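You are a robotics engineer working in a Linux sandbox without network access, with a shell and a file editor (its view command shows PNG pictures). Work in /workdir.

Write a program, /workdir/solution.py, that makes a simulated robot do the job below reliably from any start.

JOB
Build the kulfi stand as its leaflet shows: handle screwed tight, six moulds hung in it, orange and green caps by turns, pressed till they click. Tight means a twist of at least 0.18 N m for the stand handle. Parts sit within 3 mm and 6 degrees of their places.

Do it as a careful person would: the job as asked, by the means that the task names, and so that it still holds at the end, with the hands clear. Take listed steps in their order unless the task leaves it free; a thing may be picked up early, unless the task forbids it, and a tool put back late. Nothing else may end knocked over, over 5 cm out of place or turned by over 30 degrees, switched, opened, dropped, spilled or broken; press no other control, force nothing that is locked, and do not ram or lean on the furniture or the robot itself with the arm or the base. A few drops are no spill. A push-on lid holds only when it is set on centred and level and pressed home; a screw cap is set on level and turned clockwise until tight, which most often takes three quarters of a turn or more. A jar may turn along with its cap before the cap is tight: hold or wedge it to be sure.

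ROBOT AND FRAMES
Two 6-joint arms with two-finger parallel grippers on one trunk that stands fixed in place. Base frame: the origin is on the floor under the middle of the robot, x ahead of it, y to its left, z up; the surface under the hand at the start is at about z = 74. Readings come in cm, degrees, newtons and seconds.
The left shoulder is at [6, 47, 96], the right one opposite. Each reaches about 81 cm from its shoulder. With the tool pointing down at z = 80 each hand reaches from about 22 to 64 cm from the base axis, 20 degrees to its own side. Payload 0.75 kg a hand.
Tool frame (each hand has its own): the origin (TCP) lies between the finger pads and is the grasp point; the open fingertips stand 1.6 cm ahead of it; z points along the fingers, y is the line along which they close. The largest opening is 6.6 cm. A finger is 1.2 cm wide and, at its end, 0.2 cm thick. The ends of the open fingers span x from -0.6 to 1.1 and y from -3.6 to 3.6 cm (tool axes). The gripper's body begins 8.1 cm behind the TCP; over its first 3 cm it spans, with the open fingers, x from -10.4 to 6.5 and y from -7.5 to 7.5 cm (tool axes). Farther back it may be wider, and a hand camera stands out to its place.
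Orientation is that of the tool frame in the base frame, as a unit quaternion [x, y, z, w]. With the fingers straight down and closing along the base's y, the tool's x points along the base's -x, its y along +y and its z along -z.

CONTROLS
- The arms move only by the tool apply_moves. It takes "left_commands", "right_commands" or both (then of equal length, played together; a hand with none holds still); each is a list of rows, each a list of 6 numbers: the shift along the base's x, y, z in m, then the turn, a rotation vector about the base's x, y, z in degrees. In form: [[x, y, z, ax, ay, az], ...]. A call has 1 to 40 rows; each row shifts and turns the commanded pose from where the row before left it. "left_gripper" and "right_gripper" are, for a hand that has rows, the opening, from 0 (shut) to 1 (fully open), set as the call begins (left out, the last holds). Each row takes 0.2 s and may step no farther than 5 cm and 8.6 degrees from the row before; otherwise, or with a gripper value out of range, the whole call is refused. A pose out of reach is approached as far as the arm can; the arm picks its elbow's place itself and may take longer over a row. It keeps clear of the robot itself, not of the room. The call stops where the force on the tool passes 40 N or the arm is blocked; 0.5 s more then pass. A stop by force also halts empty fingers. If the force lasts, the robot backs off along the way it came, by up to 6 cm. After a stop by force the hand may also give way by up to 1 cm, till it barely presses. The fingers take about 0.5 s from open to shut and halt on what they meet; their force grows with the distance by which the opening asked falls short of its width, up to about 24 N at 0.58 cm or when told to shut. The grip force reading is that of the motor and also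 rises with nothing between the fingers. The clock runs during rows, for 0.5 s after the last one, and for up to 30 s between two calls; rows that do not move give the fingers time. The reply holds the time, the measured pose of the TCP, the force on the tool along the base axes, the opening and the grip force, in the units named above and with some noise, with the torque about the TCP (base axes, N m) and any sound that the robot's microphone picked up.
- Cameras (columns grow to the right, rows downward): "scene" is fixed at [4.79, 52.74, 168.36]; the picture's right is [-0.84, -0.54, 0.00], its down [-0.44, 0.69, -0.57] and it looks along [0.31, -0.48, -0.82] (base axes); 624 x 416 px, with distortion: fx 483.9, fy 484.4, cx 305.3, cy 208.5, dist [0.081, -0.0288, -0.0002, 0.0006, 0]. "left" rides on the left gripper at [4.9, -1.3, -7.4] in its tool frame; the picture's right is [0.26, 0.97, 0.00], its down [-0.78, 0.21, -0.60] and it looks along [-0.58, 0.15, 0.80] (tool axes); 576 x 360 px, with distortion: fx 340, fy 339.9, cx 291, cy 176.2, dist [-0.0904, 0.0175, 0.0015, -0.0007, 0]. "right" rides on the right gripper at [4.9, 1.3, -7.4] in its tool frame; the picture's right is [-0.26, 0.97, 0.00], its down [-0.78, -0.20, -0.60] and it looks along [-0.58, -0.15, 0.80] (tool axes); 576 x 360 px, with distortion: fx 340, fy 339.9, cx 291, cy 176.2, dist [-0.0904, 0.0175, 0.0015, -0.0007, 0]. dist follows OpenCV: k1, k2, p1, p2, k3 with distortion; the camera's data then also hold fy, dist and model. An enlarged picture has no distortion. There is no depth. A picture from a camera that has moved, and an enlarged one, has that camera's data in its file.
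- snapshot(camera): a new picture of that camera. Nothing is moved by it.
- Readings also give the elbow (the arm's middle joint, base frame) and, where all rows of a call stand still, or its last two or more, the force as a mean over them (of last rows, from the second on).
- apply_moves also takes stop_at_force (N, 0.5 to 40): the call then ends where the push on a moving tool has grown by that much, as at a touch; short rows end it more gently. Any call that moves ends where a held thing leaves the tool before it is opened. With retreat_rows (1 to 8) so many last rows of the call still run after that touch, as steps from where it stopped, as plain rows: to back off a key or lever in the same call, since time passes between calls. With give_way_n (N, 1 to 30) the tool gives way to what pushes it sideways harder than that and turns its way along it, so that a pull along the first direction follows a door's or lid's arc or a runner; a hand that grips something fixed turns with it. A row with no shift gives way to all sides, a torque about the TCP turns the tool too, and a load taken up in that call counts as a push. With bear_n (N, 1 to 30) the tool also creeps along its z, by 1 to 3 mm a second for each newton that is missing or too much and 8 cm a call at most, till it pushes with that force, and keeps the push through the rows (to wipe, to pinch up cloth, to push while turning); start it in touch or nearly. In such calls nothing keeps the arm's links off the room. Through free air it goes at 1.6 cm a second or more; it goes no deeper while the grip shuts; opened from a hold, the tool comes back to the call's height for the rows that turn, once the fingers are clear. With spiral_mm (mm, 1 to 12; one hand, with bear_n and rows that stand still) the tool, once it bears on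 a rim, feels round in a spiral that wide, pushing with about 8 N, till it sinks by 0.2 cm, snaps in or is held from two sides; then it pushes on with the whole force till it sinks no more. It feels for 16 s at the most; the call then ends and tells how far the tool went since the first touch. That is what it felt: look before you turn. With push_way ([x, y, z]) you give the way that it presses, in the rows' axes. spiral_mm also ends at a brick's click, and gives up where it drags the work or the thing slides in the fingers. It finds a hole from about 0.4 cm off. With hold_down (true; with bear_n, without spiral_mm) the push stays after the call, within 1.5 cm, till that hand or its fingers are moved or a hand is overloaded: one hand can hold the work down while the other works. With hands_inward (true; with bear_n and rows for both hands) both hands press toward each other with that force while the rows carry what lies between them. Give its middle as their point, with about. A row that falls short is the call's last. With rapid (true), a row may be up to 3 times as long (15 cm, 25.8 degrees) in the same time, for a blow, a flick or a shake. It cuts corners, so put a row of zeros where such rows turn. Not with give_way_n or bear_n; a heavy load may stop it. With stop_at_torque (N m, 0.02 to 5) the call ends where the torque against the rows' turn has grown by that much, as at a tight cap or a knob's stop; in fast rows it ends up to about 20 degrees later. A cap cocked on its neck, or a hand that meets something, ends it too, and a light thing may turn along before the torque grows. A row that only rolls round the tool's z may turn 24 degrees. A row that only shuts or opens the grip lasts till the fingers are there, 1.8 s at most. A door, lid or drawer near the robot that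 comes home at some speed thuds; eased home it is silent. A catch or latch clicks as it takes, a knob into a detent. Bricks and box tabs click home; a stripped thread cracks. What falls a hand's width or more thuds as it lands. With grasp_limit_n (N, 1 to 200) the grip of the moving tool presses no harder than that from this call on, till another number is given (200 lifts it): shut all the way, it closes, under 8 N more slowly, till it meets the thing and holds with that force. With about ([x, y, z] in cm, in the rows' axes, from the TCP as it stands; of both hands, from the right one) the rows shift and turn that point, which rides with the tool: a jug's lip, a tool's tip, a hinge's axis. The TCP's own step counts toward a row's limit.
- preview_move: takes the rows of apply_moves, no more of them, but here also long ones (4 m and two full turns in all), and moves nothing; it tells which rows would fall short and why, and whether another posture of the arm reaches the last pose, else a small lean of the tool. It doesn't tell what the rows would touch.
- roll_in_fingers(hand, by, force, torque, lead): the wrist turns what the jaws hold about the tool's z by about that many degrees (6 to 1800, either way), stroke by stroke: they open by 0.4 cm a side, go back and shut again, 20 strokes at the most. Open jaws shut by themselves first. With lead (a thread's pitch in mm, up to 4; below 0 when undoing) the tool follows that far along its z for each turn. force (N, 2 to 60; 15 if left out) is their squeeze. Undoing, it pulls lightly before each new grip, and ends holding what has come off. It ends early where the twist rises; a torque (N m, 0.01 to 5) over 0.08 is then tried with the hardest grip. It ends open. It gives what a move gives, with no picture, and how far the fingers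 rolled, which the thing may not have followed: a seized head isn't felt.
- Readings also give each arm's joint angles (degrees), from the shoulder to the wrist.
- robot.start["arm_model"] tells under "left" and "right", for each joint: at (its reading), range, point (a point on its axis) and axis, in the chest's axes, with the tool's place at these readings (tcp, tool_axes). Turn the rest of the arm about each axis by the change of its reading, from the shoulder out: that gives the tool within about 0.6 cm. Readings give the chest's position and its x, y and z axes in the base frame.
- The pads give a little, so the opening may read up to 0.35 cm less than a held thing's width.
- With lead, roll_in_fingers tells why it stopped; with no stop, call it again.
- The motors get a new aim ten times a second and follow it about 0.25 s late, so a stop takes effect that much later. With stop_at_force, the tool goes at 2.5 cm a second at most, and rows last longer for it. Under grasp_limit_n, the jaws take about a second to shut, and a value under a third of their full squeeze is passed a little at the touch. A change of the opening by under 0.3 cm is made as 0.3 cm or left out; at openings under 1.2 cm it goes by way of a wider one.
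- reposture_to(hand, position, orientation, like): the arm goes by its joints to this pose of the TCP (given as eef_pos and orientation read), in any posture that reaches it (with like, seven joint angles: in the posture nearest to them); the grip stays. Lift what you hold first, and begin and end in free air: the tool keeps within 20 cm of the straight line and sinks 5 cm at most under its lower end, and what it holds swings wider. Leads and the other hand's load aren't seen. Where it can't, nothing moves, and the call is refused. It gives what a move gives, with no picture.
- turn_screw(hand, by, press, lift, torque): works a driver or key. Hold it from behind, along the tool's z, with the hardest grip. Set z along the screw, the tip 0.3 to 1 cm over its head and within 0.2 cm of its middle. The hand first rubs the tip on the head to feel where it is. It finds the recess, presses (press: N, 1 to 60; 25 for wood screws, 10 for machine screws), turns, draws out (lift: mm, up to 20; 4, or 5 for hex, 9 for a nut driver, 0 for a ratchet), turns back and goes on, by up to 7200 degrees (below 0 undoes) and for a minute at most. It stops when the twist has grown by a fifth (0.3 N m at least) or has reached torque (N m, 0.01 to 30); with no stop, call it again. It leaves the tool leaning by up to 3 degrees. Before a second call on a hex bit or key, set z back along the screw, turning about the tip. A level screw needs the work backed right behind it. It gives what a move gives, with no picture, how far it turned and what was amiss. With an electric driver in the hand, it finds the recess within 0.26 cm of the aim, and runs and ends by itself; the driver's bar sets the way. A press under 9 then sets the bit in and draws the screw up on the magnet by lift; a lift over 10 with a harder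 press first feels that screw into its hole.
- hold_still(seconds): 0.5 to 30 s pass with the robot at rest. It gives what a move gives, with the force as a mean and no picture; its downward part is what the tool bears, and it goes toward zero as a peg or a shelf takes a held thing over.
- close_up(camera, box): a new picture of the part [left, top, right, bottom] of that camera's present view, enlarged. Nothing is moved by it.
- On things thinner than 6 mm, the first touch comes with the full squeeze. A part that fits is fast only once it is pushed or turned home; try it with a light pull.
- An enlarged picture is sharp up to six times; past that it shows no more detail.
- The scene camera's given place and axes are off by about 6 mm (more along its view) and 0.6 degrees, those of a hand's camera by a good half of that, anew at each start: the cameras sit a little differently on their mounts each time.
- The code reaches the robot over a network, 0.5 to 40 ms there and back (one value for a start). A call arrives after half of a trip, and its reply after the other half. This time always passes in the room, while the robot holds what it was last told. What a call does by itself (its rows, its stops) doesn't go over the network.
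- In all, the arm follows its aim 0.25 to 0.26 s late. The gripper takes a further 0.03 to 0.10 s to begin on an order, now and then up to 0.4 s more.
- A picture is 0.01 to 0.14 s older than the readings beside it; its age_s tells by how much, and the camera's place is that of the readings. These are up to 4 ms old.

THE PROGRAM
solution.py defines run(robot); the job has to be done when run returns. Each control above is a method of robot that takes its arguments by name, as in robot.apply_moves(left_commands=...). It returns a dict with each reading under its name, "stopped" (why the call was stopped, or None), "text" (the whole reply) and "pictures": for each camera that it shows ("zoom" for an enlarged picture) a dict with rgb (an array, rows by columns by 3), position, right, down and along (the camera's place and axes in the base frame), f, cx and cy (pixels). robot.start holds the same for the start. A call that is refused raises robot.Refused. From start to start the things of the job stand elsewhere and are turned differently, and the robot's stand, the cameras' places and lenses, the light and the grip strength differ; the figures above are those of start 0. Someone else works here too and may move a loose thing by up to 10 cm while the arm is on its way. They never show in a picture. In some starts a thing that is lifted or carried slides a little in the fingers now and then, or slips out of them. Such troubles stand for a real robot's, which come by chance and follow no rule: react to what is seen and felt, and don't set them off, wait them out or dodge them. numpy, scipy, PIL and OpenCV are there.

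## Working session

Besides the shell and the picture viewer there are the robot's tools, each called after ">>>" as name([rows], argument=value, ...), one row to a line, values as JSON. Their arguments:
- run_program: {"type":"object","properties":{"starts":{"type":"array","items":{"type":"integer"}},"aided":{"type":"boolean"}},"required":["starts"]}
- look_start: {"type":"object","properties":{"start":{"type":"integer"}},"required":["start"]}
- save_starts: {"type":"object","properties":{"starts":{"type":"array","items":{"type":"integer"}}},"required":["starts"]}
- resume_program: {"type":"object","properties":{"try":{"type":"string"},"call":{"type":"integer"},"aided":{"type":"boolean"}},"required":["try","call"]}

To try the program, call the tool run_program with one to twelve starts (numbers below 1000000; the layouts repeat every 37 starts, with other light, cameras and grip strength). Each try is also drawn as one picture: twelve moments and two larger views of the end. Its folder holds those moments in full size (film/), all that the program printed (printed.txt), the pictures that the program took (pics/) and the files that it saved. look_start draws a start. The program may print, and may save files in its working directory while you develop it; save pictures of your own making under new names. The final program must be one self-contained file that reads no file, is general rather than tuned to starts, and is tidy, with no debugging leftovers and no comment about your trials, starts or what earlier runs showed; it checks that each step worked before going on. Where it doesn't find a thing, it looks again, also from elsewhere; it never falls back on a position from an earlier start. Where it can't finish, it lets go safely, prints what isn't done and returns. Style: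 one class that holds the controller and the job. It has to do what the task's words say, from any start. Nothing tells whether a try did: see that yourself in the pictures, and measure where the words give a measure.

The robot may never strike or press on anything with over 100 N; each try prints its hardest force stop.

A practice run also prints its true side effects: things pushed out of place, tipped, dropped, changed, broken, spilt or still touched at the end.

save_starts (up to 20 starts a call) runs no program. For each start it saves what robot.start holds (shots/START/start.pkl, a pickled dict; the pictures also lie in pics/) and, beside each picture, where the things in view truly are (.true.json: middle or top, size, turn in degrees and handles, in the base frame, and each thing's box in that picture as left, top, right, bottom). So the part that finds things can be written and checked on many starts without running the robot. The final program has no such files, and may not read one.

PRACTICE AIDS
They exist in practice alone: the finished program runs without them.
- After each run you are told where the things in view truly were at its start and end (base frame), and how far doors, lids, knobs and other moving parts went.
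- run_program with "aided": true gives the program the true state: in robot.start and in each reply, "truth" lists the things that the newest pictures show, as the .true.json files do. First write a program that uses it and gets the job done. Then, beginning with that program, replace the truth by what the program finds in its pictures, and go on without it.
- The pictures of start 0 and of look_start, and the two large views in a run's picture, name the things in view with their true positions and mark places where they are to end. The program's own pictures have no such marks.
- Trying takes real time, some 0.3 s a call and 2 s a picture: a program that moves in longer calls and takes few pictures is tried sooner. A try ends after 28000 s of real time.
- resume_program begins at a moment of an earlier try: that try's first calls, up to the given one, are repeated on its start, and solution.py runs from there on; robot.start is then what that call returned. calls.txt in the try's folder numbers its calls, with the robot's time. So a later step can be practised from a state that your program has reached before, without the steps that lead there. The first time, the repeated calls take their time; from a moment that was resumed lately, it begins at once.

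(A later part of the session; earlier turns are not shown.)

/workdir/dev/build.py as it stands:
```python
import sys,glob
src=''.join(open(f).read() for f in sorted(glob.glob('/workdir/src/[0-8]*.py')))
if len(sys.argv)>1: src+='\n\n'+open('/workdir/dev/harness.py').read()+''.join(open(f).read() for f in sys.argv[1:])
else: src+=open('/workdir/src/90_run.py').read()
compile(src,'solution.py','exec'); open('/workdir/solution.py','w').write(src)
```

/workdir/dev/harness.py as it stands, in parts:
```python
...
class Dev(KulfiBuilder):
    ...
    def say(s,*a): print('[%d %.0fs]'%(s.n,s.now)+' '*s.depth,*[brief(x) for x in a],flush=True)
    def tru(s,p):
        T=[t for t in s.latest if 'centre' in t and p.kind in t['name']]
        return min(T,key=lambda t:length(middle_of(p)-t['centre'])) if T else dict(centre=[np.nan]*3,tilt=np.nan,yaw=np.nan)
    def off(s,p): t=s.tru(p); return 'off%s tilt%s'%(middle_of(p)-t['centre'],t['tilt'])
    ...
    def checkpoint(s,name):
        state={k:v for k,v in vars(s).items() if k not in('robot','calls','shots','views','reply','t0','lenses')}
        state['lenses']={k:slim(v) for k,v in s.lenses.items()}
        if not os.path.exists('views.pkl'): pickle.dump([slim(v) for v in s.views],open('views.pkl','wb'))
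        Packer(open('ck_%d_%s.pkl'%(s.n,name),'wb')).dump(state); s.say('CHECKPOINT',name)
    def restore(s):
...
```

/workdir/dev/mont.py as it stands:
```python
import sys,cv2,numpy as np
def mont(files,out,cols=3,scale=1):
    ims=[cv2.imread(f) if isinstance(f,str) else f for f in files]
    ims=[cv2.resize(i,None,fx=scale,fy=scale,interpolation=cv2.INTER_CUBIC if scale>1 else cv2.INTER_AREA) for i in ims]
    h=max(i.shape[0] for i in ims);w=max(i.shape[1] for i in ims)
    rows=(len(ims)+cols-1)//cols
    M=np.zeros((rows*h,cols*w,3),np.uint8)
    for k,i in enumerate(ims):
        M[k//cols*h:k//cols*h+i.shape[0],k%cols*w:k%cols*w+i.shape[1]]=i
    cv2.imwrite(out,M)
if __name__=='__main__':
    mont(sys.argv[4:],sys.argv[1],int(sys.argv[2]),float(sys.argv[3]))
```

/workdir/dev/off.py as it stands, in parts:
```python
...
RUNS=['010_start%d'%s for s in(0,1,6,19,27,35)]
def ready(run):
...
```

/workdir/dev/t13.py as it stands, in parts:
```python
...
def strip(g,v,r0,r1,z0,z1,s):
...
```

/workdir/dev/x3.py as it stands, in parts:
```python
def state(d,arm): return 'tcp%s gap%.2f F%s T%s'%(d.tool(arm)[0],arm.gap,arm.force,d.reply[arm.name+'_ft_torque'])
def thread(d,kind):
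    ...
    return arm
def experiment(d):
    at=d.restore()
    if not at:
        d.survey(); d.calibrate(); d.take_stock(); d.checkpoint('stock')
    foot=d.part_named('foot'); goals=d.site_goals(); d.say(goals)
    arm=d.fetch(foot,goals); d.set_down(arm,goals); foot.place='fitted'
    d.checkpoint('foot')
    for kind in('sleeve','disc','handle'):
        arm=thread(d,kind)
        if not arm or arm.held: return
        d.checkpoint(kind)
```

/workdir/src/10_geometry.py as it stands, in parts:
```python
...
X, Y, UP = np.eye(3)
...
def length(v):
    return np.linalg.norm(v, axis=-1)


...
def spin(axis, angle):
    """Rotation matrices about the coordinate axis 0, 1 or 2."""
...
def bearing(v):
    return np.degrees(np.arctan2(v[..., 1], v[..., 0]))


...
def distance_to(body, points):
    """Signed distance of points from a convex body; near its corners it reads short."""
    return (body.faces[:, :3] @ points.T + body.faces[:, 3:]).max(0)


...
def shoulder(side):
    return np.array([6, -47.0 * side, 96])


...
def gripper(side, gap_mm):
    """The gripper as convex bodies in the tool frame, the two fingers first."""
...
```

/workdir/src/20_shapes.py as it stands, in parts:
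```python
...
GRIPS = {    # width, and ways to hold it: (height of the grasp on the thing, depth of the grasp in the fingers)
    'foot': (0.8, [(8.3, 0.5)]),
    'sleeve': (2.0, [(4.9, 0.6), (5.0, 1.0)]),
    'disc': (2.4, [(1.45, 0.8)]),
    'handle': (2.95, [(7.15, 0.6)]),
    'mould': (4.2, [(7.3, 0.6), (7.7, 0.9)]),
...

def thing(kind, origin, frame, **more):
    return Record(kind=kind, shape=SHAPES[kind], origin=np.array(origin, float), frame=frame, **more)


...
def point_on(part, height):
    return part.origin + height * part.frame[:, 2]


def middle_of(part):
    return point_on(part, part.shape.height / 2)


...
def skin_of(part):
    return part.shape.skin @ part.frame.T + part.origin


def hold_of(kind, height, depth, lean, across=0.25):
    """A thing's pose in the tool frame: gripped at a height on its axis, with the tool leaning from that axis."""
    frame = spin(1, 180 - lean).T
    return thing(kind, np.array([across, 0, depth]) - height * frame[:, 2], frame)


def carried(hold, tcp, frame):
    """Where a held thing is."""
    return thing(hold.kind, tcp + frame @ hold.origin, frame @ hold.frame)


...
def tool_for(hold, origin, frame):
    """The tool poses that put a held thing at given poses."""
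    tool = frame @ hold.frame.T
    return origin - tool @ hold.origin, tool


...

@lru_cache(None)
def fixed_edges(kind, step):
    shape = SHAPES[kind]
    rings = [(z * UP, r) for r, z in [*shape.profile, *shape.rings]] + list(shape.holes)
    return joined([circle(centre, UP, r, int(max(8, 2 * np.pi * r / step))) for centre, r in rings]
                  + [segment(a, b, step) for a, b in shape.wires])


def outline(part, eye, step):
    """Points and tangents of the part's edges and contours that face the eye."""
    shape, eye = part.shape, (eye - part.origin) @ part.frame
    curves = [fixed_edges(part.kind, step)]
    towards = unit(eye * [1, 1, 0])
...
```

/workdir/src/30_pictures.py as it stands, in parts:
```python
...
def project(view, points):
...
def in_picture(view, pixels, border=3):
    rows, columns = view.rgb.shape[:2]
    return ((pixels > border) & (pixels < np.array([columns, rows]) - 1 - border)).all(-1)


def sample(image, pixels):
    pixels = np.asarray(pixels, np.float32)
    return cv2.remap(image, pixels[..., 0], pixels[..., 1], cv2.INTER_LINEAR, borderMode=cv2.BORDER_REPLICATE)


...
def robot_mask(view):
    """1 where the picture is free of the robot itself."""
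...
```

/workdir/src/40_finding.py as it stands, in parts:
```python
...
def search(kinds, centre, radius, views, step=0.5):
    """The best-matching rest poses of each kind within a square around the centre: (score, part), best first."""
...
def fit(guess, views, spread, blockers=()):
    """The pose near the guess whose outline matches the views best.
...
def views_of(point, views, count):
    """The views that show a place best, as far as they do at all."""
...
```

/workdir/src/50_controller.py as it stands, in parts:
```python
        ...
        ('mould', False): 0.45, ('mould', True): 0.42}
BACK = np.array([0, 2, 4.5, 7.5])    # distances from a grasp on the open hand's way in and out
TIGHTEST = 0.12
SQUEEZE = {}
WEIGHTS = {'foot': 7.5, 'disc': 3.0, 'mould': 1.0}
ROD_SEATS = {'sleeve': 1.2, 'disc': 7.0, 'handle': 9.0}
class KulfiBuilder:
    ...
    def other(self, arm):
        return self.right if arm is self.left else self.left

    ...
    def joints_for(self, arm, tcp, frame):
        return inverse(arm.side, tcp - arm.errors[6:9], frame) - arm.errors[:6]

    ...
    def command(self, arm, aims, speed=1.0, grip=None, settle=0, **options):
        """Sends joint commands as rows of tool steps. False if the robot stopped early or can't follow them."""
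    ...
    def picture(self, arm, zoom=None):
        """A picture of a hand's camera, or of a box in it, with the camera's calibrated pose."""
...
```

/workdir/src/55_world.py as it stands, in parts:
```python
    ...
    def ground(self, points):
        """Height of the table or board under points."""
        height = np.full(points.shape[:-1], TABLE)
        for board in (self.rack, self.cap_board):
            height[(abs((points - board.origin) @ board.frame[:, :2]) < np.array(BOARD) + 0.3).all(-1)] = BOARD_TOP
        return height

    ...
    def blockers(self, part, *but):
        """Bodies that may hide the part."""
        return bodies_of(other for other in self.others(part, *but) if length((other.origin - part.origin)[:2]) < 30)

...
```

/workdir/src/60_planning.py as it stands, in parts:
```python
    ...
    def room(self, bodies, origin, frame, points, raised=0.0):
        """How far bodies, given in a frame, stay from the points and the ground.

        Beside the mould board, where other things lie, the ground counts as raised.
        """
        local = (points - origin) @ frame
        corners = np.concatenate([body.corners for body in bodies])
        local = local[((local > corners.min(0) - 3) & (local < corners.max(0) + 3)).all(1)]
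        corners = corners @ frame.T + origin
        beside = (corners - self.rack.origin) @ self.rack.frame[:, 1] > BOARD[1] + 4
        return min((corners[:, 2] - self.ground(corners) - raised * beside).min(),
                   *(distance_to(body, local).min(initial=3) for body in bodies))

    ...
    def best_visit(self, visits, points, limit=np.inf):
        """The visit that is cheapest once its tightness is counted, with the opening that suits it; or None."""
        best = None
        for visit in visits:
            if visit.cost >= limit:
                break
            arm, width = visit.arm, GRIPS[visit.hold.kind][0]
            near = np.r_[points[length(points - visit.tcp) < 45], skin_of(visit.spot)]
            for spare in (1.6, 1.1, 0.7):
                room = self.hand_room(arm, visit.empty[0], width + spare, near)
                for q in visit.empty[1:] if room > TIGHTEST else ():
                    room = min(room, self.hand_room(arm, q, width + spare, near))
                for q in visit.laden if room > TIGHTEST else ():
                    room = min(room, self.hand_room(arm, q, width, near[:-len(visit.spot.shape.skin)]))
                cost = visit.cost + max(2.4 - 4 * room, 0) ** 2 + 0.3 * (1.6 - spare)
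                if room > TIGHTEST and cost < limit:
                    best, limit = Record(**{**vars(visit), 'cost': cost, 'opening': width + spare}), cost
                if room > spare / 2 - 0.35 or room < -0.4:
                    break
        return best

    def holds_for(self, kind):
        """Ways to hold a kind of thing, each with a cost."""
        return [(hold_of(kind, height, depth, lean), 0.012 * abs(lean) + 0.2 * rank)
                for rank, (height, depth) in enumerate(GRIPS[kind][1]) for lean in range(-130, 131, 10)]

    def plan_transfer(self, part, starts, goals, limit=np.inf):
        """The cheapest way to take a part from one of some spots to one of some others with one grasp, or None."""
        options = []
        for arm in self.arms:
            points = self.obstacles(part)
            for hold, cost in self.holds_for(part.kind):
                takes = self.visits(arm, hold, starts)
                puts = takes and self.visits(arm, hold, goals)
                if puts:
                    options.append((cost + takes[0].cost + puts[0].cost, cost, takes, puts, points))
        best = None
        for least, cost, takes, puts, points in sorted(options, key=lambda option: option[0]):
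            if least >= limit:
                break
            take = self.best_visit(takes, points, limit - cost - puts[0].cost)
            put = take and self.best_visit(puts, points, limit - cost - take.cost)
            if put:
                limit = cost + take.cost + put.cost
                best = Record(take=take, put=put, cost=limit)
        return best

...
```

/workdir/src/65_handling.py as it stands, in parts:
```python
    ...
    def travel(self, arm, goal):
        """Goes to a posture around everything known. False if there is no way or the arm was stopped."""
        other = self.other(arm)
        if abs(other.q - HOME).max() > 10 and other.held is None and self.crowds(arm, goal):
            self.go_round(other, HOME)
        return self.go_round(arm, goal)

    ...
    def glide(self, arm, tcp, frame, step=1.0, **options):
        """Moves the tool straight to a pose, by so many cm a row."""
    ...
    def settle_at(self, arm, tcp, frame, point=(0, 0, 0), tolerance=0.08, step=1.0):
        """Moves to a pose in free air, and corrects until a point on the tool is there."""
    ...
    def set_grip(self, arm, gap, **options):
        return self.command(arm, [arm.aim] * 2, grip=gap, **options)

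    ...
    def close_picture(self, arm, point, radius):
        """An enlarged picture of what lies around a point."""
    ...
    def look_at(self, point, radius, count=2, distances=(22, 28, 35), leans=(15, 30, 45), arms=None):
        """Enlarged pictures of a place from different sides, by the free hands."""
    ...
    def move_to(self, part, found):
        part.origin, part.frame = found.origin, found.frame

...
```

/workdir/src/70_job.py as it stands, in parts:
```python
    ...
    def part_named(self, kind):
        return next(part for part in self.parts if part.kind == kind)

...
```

```bash
cd /workdir && cat > dev/ed.py <<'E'
def sub(f,a,b,n=1):
    f='/workdir/'+f; s=open(f).read(); assert a in s,(f,a); open(f,'w').write(s.replace(a,b) if n==0 else s.replace(a,b,n))
def method(f,name,new):
    """replace a method (or module function) by name"""
    import re
    f='/workdir/'+f; s=open(f).read()
    m=re.search(r'^( *)def %s\(.*?(?=^\n*(?:\1(?:def |@|# -----)|[^ \n])|\Z)'%name,s,re.S|re.M); assert m,name
    end=m.end(); body=s[m.start():end].rstrip('\n')+'\n'
    open(f,'w').write(s[:m.start()]+new.strip('\n')+'\n'*bool(new.strip())+s[m.start()+len(body)+(0 if new.strip() else 1):])
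E
python3 - <<'E'
import sys; sys.path.insert(0,'dev')
from ed import *
sub('src/60_planning.py','''        return min((corners[:, 2] - self.ground(corners) - raised * beside).min(),
                   *(distance_to(body, local).min(initial=3) for body in bodies))''','''        above = (corners[:, 2] - self.ground(corners) - raised * beside).min()
        return min(above + np.clip(1.5 * above, 0, 0.35), *(distance_to(body, local).min(initial=3) for body in bodies))''')
sub('src/60_planning.py','''        Beside the mould board, where other things lie, the ground counts as raised.''','''        Beside the mould board, where other things lie, the ground counts as raised. Elsewhere it may come closer.''')
sub('src/60_planning.py','near = np.r_[points[length(points - visit.tcp) < 45], skin_of(visit.spot)]','near = points[length(points - visit.tcp) < 45]')
sub('src/60_planning.py','near[:-len(visit.spot.shape.skin)]','near')
method('src/60_planning.py','holds_for','')
sub('src/60_planning.py','self.holds_for(','holds_for(')
sub('src/20_shapes.py','''def carried(''','''@lru_cache(None)
def holds_for(kind):
    """The ways to hold a kind of thing in which the gripper clears it, each with a cost."""
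    width, grips = GRIPS[kind]
    holds = [(hold_of(kind, height, depth, lean), 0.012 * abs(lean) + 0.2 * rank)
             for rank, (height, depth) in enumerate(grips) for lean in range(-130, 131, 10)]
    bodies = gripper(1, round(10 * width) + 7)
    return [(hold, cost) for hold, cost in holds
            if min(distance_to(body, skin_of(hold) + back * UP).min() for body in bodies for back in BACK) > 0.03]


def carried(''')
sub('src/50_controller.py',"BACK = np.array([0, 2, 4.5, 7.5])    # distances from a grasp on the open hand's way in and out\n",'')
sub('src/20_shapes.py',"\n\ndef thing(","BACK = np.array([0, 2, 4.5, 7.5])    # distances from a grasp on the open hand's way in and out\n\n\ndef thing(")
E
cat dev/off.py dev/t10.py dev/sim0.py; git status 2>/dev/null | head -2
```

```text
import glob,pickle,sys,time
sys.path.insert(0,'/workdir/dev')
from mont import mont
exec(compile(''.join(open(f).read() for f in sorted(glob.glob('/workdir/src/[0-8]*.py'))),'SRC','exec'))
np.set_printoptions(precision=2,suppress=True,linewidth=200)
def load(run):
    D=pickle.load(open(glob.glob('/workdir/runs/'+run+'*')[0]+'/log.pkl' if '_' not in run else '/workdir/runs/'+run+'/log.pkl','rb'))
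    for v in D['shots']: v.rgb=cv2.imdecode(v.rgb,cv2.IMREAD_COLOR)
    d=KulfiBuilder(Record(start=D['start'])); d.D=D; d.views=D['shots'][:30]; d.scenery=D['scenery']
    for a,e in zip(d.arms,D['errors']): a.errors=e
    T={}
    for v in d.views:
        for t in v.truth or []:
            if 'centre' in t: T[t['name'],tuple(np.round(t['centre']))]=t
    d.truth=list(T.values())
    return d
def true_axis(t): return spin(2,t['yaw']-90)@spin(1,t['tilt'])@UP
def draw(v,P,im=None,col=(255,0,0),z=2):
    if im is None: im=cv2.resize(v.rgb[...,::-1],None,fx=z,fy=z,interpolation=cv2.INTER_CUBIC)
    for u in project(v,P):
        if abs(u).max()<5000: cv2.circle(im,tuple(np.int32(((u+.5)*z-.5)*16)),12,col,-1,cv2.LINE_AA,4)
    return im
RUNS=['010_start%d'%s for s in(0,1,6,19,27,35)]
def ready(run):
    import os
    d=load(run); f='/workdir/tmp/%s.cal'%run
    if not os.path.exists(f):
        for v in d.views: v.features=keypoints(v)
        d.calibrate(); pickle.dump((np.array([a.errors for a in d.arms]),[(p.kind,p.origin,p.frame) for p in(d.rack,d.cap_board,d.table_edge)],d.scenery),open(f,'wb'))
    e,F,d.scenery=pickle.load(open(f,'rb')); d.set_errors(e); d.rack,d.cap_board,d.table_edge=[thing(*p) for p in F]
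    return d
from off import *
def stocked(r):
    d=ready(r); d.table_edge.origin[2]=74; d.parts=[thing(k,o,f,place=p) for k,o,f,p in pickle.load(open('/workdir/tmp/%s.parts'%r,'rb'))]
    for a in d.arms: a.q=HOME.copy()
    return d
H=open('/workdir/dev/harness.py').read(); exec(H[H.index('def brief'):H.index('class Dev')])
if __name__=='__main__':
  for r in RUNS if len(sys.argv)<2 else sys.argv[1:]:
    d=stocked(r); t0=time.time(); foot=d.part_named('foot'); G=d.site_goals()
    print(r,G[0].origin,[length((G[0].origin-shoulder(s))[:2]).round() for s in(-1,1)])
    p=d.plan_transfer(foot,d.spots_of(foot),G); print('  foot',brief(p),'%.1f'%(time.time()-t0)); d.move_to(foot,G[0])
    for k in ('sleeve','disc','handle'):
        t0=time.time(); part=d.part_named(k); g=d.rod_goal(k); p=d.plan_transfer(part,d.spots_of(part),[g]); t1=time.time()
        R=p and d.route(p.take.arm,p.take.empty[-1],2.2)
        print('  ',brief(part),int(bearing(part.frame[:,2])),brief(p),'%.1f %.1f'%(t1-t0,time.time()-t1),R is not None and len(R)); d.move_to(part,g)
# offline worlds from the truth of the 37 layouts (boards estimated from the seated parts)
from off import *
import json
def truth(s):
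    T={}
    for f in glob.glob('/workdir/shots/%d/pics/*.true.json'%s):
        J=json.load(open(f))
        for t in (J if isinstance(J,list) else J.get('things',[])):
            if 'centre' in t: T[t['name'],tuple(t['centre'])]=t
    return list(T.values())
if __name__=='__main__':
    for r in RUNS:
        d=ready(r); print(r,d.rack.origin,bearing(d.rack.frame[:,0]).round(1),d.cap_board.origin,bearing(d.cap_board.frame[:,0]).round(1),d.table_edge.origin,bearing(d.table_edge.frame[:,0]).round(1), d.scenery[d.scenery[:,2]>83][:,0].min())
```

```bash
cd /workdir && python3 - <<'E'
s=open('dev/x3.py').read()
s=s[:s.index('def experiment')]
s+='''
def screw(d):
    part=d.part_named('handle'); foot=d.part_named('foot')
    views=d.look_at(middle_of(part),7,2); f=fit(part,views,np.diag([.2,.2,.3,3,3,.01]),d.blockers(part)); d.say('handle',f,d.off(f),d.tru(f)); d.move_to(part,f)
    arm=min(d.arms,key=lambda a:length(shoulder(a.side)-part.origin))
    hold=hold_of('handle',7.15,0.6,0,0)
    tcps,tools=tool_for(hold,part.origin,spin(2,np.arange(0,360,5.0)))
    qs=d.joints_for(arm,tcps,tools); k=np.argmin(abs(qs[:,5]*arm.side+150)); tcp,frame=tcps[k],tools[k]
    d.travel(arm,d.joints_for(arm,tcp+6*UP,frame)); d.set_grip(arm,4.6)
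    v=d.picture(arm); f=fit(part,[v],np.diag([.2,.2,.05,.5,.5,.01]),d.blockers(part)); d.say('own view',f,d.off(f))
    tcp=tcp+(point_on(f,7.15)-point_on(part,7.15))*[1,1,0]
    d.settle_at(arm,tcp+2.5*UP,frame); d.settle_at(arm,tcp,frame,step=.5); d.say(state(d,arm),arm.q)
    d.set_grip(arm,0,settle=1,grasp_limit_n=200); d.say(state(d,arm)); d.checkpoint('gripped')
    d.glide(arm,tcp-0.4*UP,frame,.3,settle=1,touching=True); d.say(state(d,arm))
    for stroke in range(3):
        for i in range(10):
            a=arm.aim+np.array([0,0,0,0,0,30*arm.side]); ok=d.command(arm,[arm.aim,a],settle=2)
            d.close_picture(d.other(arm),part.origin,8)
            d.say(stroke,i,'q7 %.1f lag %.2f'%(arm.q[5],arm.aim[5]-arm.q[5]),state(d,arm),[(t['name'][:8],t['yaw'],t.get('foot_top_z')) for t in d.latest if any(k in t['name'] for k in('handle','foot','disc')) and 'yaw' in t])
            if not ok or abs(d.reply[arm.name+'_ft_torque'][2])>.5: d.set_grip(arm,4.6); return
        d.set_grip(arm,4.6); d.command(arm,[arm.aim,arm.aim-np.array([0,0,0,0,0,300*arm.side])]); d.set_grip(arm,0,settle=1); d.say(state(d,arm))
def experiment(d):
    at=d.restore()
    for kind in ('disc','handle'):
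        arm=thread(d,kind)
        if not arm or arm.held: return
        d.checkpoint(kind)
    screw(d); d.checkpoint('screwed')
'''
open('dev/x6.py','w').write(s)
E
python3 dev/build.py dev/x6.py; cd dev; python3 t10.py 010_start1 010_start35 2>&1 | tail -12
```

```text
010_start1 [28.24  0.04 74.  ] [np.float64(52.0), np.float64(52.0)]
  foot plan(0.20 visit(right lean-0 tilt0 az-123 c0.10 o2.4) -> visit(right lean-0 tilt0 az-105 c0.11 o2.4)) 0.1
   sleeve[55.71  7.81 77.01] t0.6 172 plan(1.02 visit(left lean-20 tilt21 az142 c0.51 o3.6) -> visit(left lean-20 tilt20 az105 c0.27 o3.6)) 0.1 0.1 2
   disc[ 50.87 -34.64  76.08] t1.0 36 plan(0.20 visit(right lean-0 tilt1 az-158 c0.09 o4.0) -> visit(right lean-0 tilt0 az-105 c0.11 o4.0)) 0.0 0.1 2
   handle[24.01 17.86 75.98] t93.5 -144 None 0.2 0.0 False
010_start35 [38.31 -4.79 74.  ] [np.float64(61.0), np.float64(53.0)]
  foot plan(0.49 visit(right lean-10 tilt10 az-142 c0.19 o2.4) -> visit(right lean-10 tilt10 az-120 c0.18 o2.4)) 0.0
   sleeve[38.49 27.8  77.7 ] t0.9 144 plan(0.81 visit(left lean20 tilt19 az144 c0.23 o3.6) -> visit(left lean20 tilt20 az-90 c0.34 o3.6)) 0.1 0.1 2
   disc[ 62.94 -42.88  75.87] t1.5 178 plan(0.49 visit(right lean-10 tilt12 az178 c0.19 o4.0) -> visit(right lean-10 tilt10 az-120 c0.18 o4.0)) 0.0 0.1 2
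   handle[31.65 17.15 75.28] t87.4 83 None 0.1 0.0 False
```

>>> resume_program(try="016_start1", call=183, aided=true)

```text
start 1: the program ran to its end; ended at 238 s after 41 calls; force stops 0; side effects: kulfi disc is still touched; picture: runs/017_start1/film.png
truly, at the start (base frame, cm): kulfi stand foot middle [34.2, -8.6, 79.1], turned 2.0 degrees; black sleeve middle [55.6, 7.4, 76.9], turned -61.0 degrees; holed disc middle [50.5, -35.1, 75.8], turned -88.0 degrees; kulfi mould middle [41.4, 32.8, 79.1], turned 159.0 degrees; kulfi mould middle [45.0, 25.0, 79.5], turned 90.0 degrees; kulfi mould middle [53.0, 25.0, 79.5], turned 90.0 degrees; kulfi mould middle [28.3, 22.6, 79.1], turned 53.0 degrees; kulfi mould middle [45.0, 17.0, 79.5], turned 90.0 degrees; kulfi mould middle [53.0, 17.0, 79.5], turned 90.0 degrees; stand handle middle [24.0, 17.6, 75.7], turned 129.0 degrees; orange cap middle [24.5, -25.7, 75.3], turned -92.0 degrees; green cap middle [26.6, -46.3, 75.5], turned 120.0 degrees; orange cap middle [25.3, -35.6, 75.4], turned 98.0 degrees; green cap middle [31.2, -21.7, 75.3], turned 5.0 degrees; orange cap middle [37.0, -35.4, 75.6], turned 92.0 degrees; green cap middle [37.2, -43.2, 75.6], turned 92.0 degrees
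truly, at the end (base frame, cm): kulfi stand foot middle [28.0, -0.1, 79.1], turned 22.0 degrees; black sleeve middle [28.1, -0.1, 78.1], turned -125.0 degrees; holed disc middle [28.2, 0.0, 85.2], turned -45.0 degrees; kulfi mould middle [41.4, 32.8, 79.1], turned 159.0 degrees; kulfi mould middle [45.0, 25.0, 79.5], turned 90.0 degrees; kulfi mould middle [53.0, 25.0, 79.5], turned 90.0 degrees; kulfi mould middle [28.3, 22.6, 79.1], turned 53.0 degrees; kulfi mould middle [45.0, 17.0, 79.5], turned 90.0 degrees; kulfi mould middle [53.0, 17.0, 79.5], turned 90.0 degrees; stand handle middle [24.0, 17.6, 75.7], turned 129.0 degrees; orange cap middle [24.5, -25.7, 75.3], turned -92.0 degrees; green cap middle [26.6, -46.3, 75.5], turned 120.0 degrees; orange cap middle [25.3, -35.6, 75.4], turned 98.0 degrees; green cap middle [31.2, -21.7, 75.3], turned 5.0 degrees; orange cap middle [37.0, -35.4, 75.6], turned 92.0 degrees; green cap middle [37.2, -43.2, 75.6], turned 92.0 degrees
```

```bash
cd /workdir && W=230 ./p 1 | head -60
```

```text
/workdir/runs/017_start1
[183 193s] RESTORED /workdir/runs/016_start1/ck_183_sleeve.pkl
[183 193s] > fetch disc[ 50.88 -34.67  75.98] t0.9 [disc[28.25  0.24 82.39] t0.0]
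[183 193s]  plan_transfer = plan(0.20 visit(right lean-0 tilt1 az-160 c0.09 o4.0) -> visit(right lean-0 tilt0 az-105 c0.11 o4.0))
[183 193s]  > take disc[ 50.88 -34.67  75.98] t0.9 visit(right lean-0 tilt1 az-160 c0.09 o4.0)
[189 203s]   rate = disc[ 50.84 -34.66  76.03] t0.5 s0.76 r1.73 d0.03 off[0.34 0.44 0.23] tilt0
[192 204s]   rate = disc[ 50.83 -34.65  76.06] t0.6 s0.77 r1.78 d0.02 off[0.33 0.45 0.26] tilt0
[199 210s]   lift = True
[199 210s]  take = True
[199 210s] fetch = right
[199 210s] hold [0.22 0.   2.12] [-0. -0. -1.]
[200 210s] measure_hold = disc[ 51.22 -34.53  80.88] t0.2 s0.79 d0.03 off[0.32 0.47 0.28] tilt1
[200 210s] hold [0.24 0.02 2.11] [-0. -0. -1.]
[202 216s] bring = visit(right lean-0 tilt0 az-117 c0.11 o4.0)
[203 216s] measure_hold = disc[28.25  0.61 89.79] t0.7 s0.89 d0.03 off[0.25 0.41 0.39] tilt1
[203 216s] hold [0.22 0.01 2.12] [ 0. -0. -1.] foot off[0.23 0.34 0.39] tilt0
[216 233s] look_at [28.28  0.24 86.09] 5 2 [26, 33, 42] [55, 64, 72] [left] = [pic211, pic216]
[216 233s] measure_hold = disc[28.3   0.11 87.22] t0.3 s0.87 d0.02 off[0.3  0.21 0.02] tilt0
[216 233s] sight right foot[28.29  0.1  79.5 ] t0.6 [28.28  0.24 86.09] = [foot[28.29  0.1  79.5 ] t0.6 s0.50 d0.20, disc[28.3   0.11 87.22] t0.3 s0.87 d0.02]
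[216 233s] off[0.29 0.2  0.4 ] tilt0 [ nan 0.56] [0.87 0.88]
[216 233s] seen error [-0.04  0.01  1.62] tilt 0.29
[221 235s] hover [0.02 0.03 0.58] true [0.1 0.  7.1]
[221 235s] CHECKPOINT hoverdisc
[223 238s] lower right [28.34  0.1  83.8 ] [0. 0. 1.] 0.25 = 0.42
[223 238s] [ 0.06  0.13 -0.38] tcp[28.5   0.57 86.7 ] gap2.30 F[0.8 0.  1.8] T[-0.17, 0.07, 0.01]
[224 238s] blocked
[224 238s] real 53 s, cpu 2 s
```

```bash
cd /workdir && python3 dev/v.py 017_start1 211 216 221 224
```

```text
(no output)
```

View /workdir/tmp/a.png

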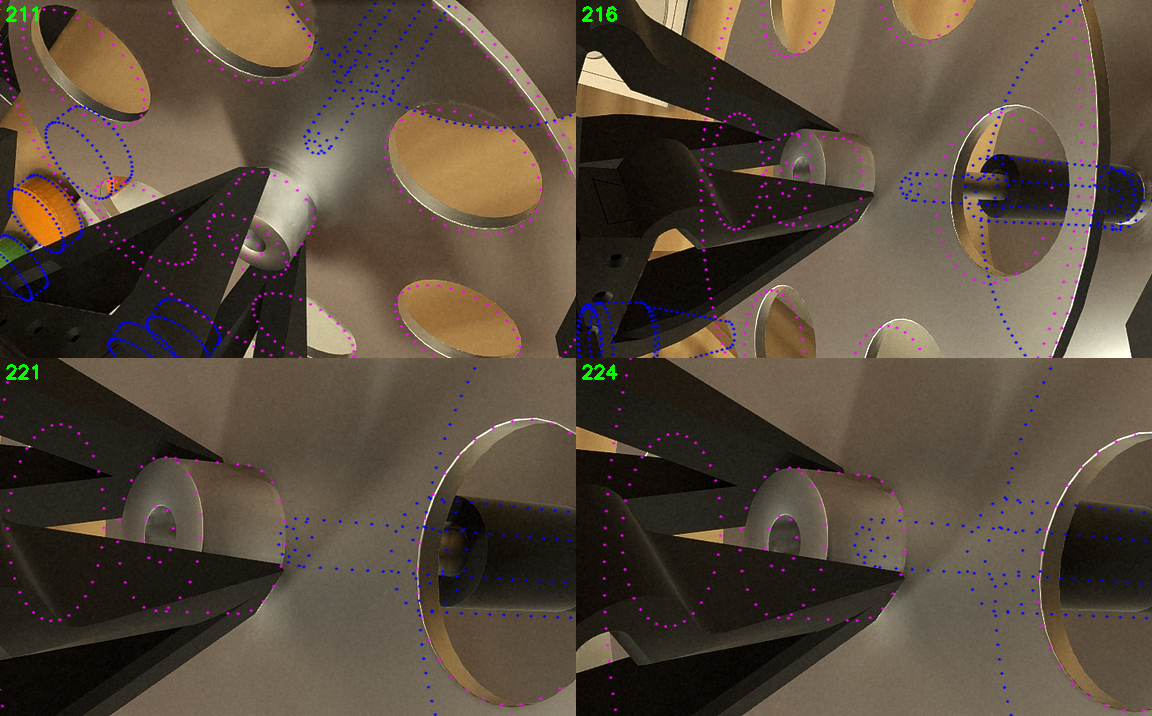

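```bash
cd /workdir/dev && cat > t14.py <<'E'
from off import *
ims=[]
for r in RUNS:
    d=ready(r); g=np.stack([*np.meshgrid(np.arange(-20,0,.06),np.arange(-15,15,.06),indexing='ij')],-1); g=np.concatenate([g,np.zeros(g.shape[:2]+(1,))],-1)
    P=g@d.rack.frame.T+d.rack.origin
    vs=views_of(P.mean((0,1)),d.views,5); acc=[]
    for v in vs:
        u=project(v,P); im=sample(v.rgb,u).astype(float); m=in_picture(v,u)&(sample(robot_mask(v),u)>0); im[~m]=np.nan; acc.append(im)
    im=np.nan_to_num(np.nanmean(acc,0)).astype(np.uint8)[...,::-1].copy()
    for x in range(-20,0,5): cv2.line(im,(0,int((x+20)/.06)),(12,int((x+20)/.06)),(255,0,0),1); cv2.putText(im,str(x),(14,int((x+20)/.06)+10),0,.4,(255,0,0))
    for y in range(-15,15,5): cv2.line(im,(int((y+15)/.06),0),(int((y+15)/.06),12),(255,0,0),1); cv2.putText(im,str(y),(int((y+15)/.06)+2,22),0,.4,(255,0,0))
    ims.append(im); print(r,d.rack.origin,(d.cap_board.origin-d.rack.origin)@d.rack.frame,bearing(d.rack.frame[:,0]),bearing(d.cap_board.frame[:,0]))
mont(ims,'/workdir/tmp/a.png',3)
E
python3 t14.py 2>&1 | grep -v -i warn | tail
```

```text
010_start0 [45.42 25.4  74.8 ] [  1.27 -55.2   -0.02] 2.088470537944498 0.12524075289319447
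010_start1 [40.57 21.31 74.8 ] [  2.35 -56.2   -0.08] 0.38092147602911236 1.6822298919699643
010_start6 [44.94 26.62 74.8 ] [ -0.02 -56.05   0.03] 0.4968547286729141 0.5497830249084815
010_start19 [62.36 19.89 74.8 ] [ -1.24 -55.32   0.04] -0.08990630810523599 -0.42748617376466236
010_start27 [49.36 35.46 74.8 ] [  1.12 -55.58   0.14] 0.08758887994956283 -0.1596437008945524
010_start35 [51.29 15.47 74.8 ] [  2.22 -54.67  -0.03] -2.4105127136116296 0.4905303209715162
```

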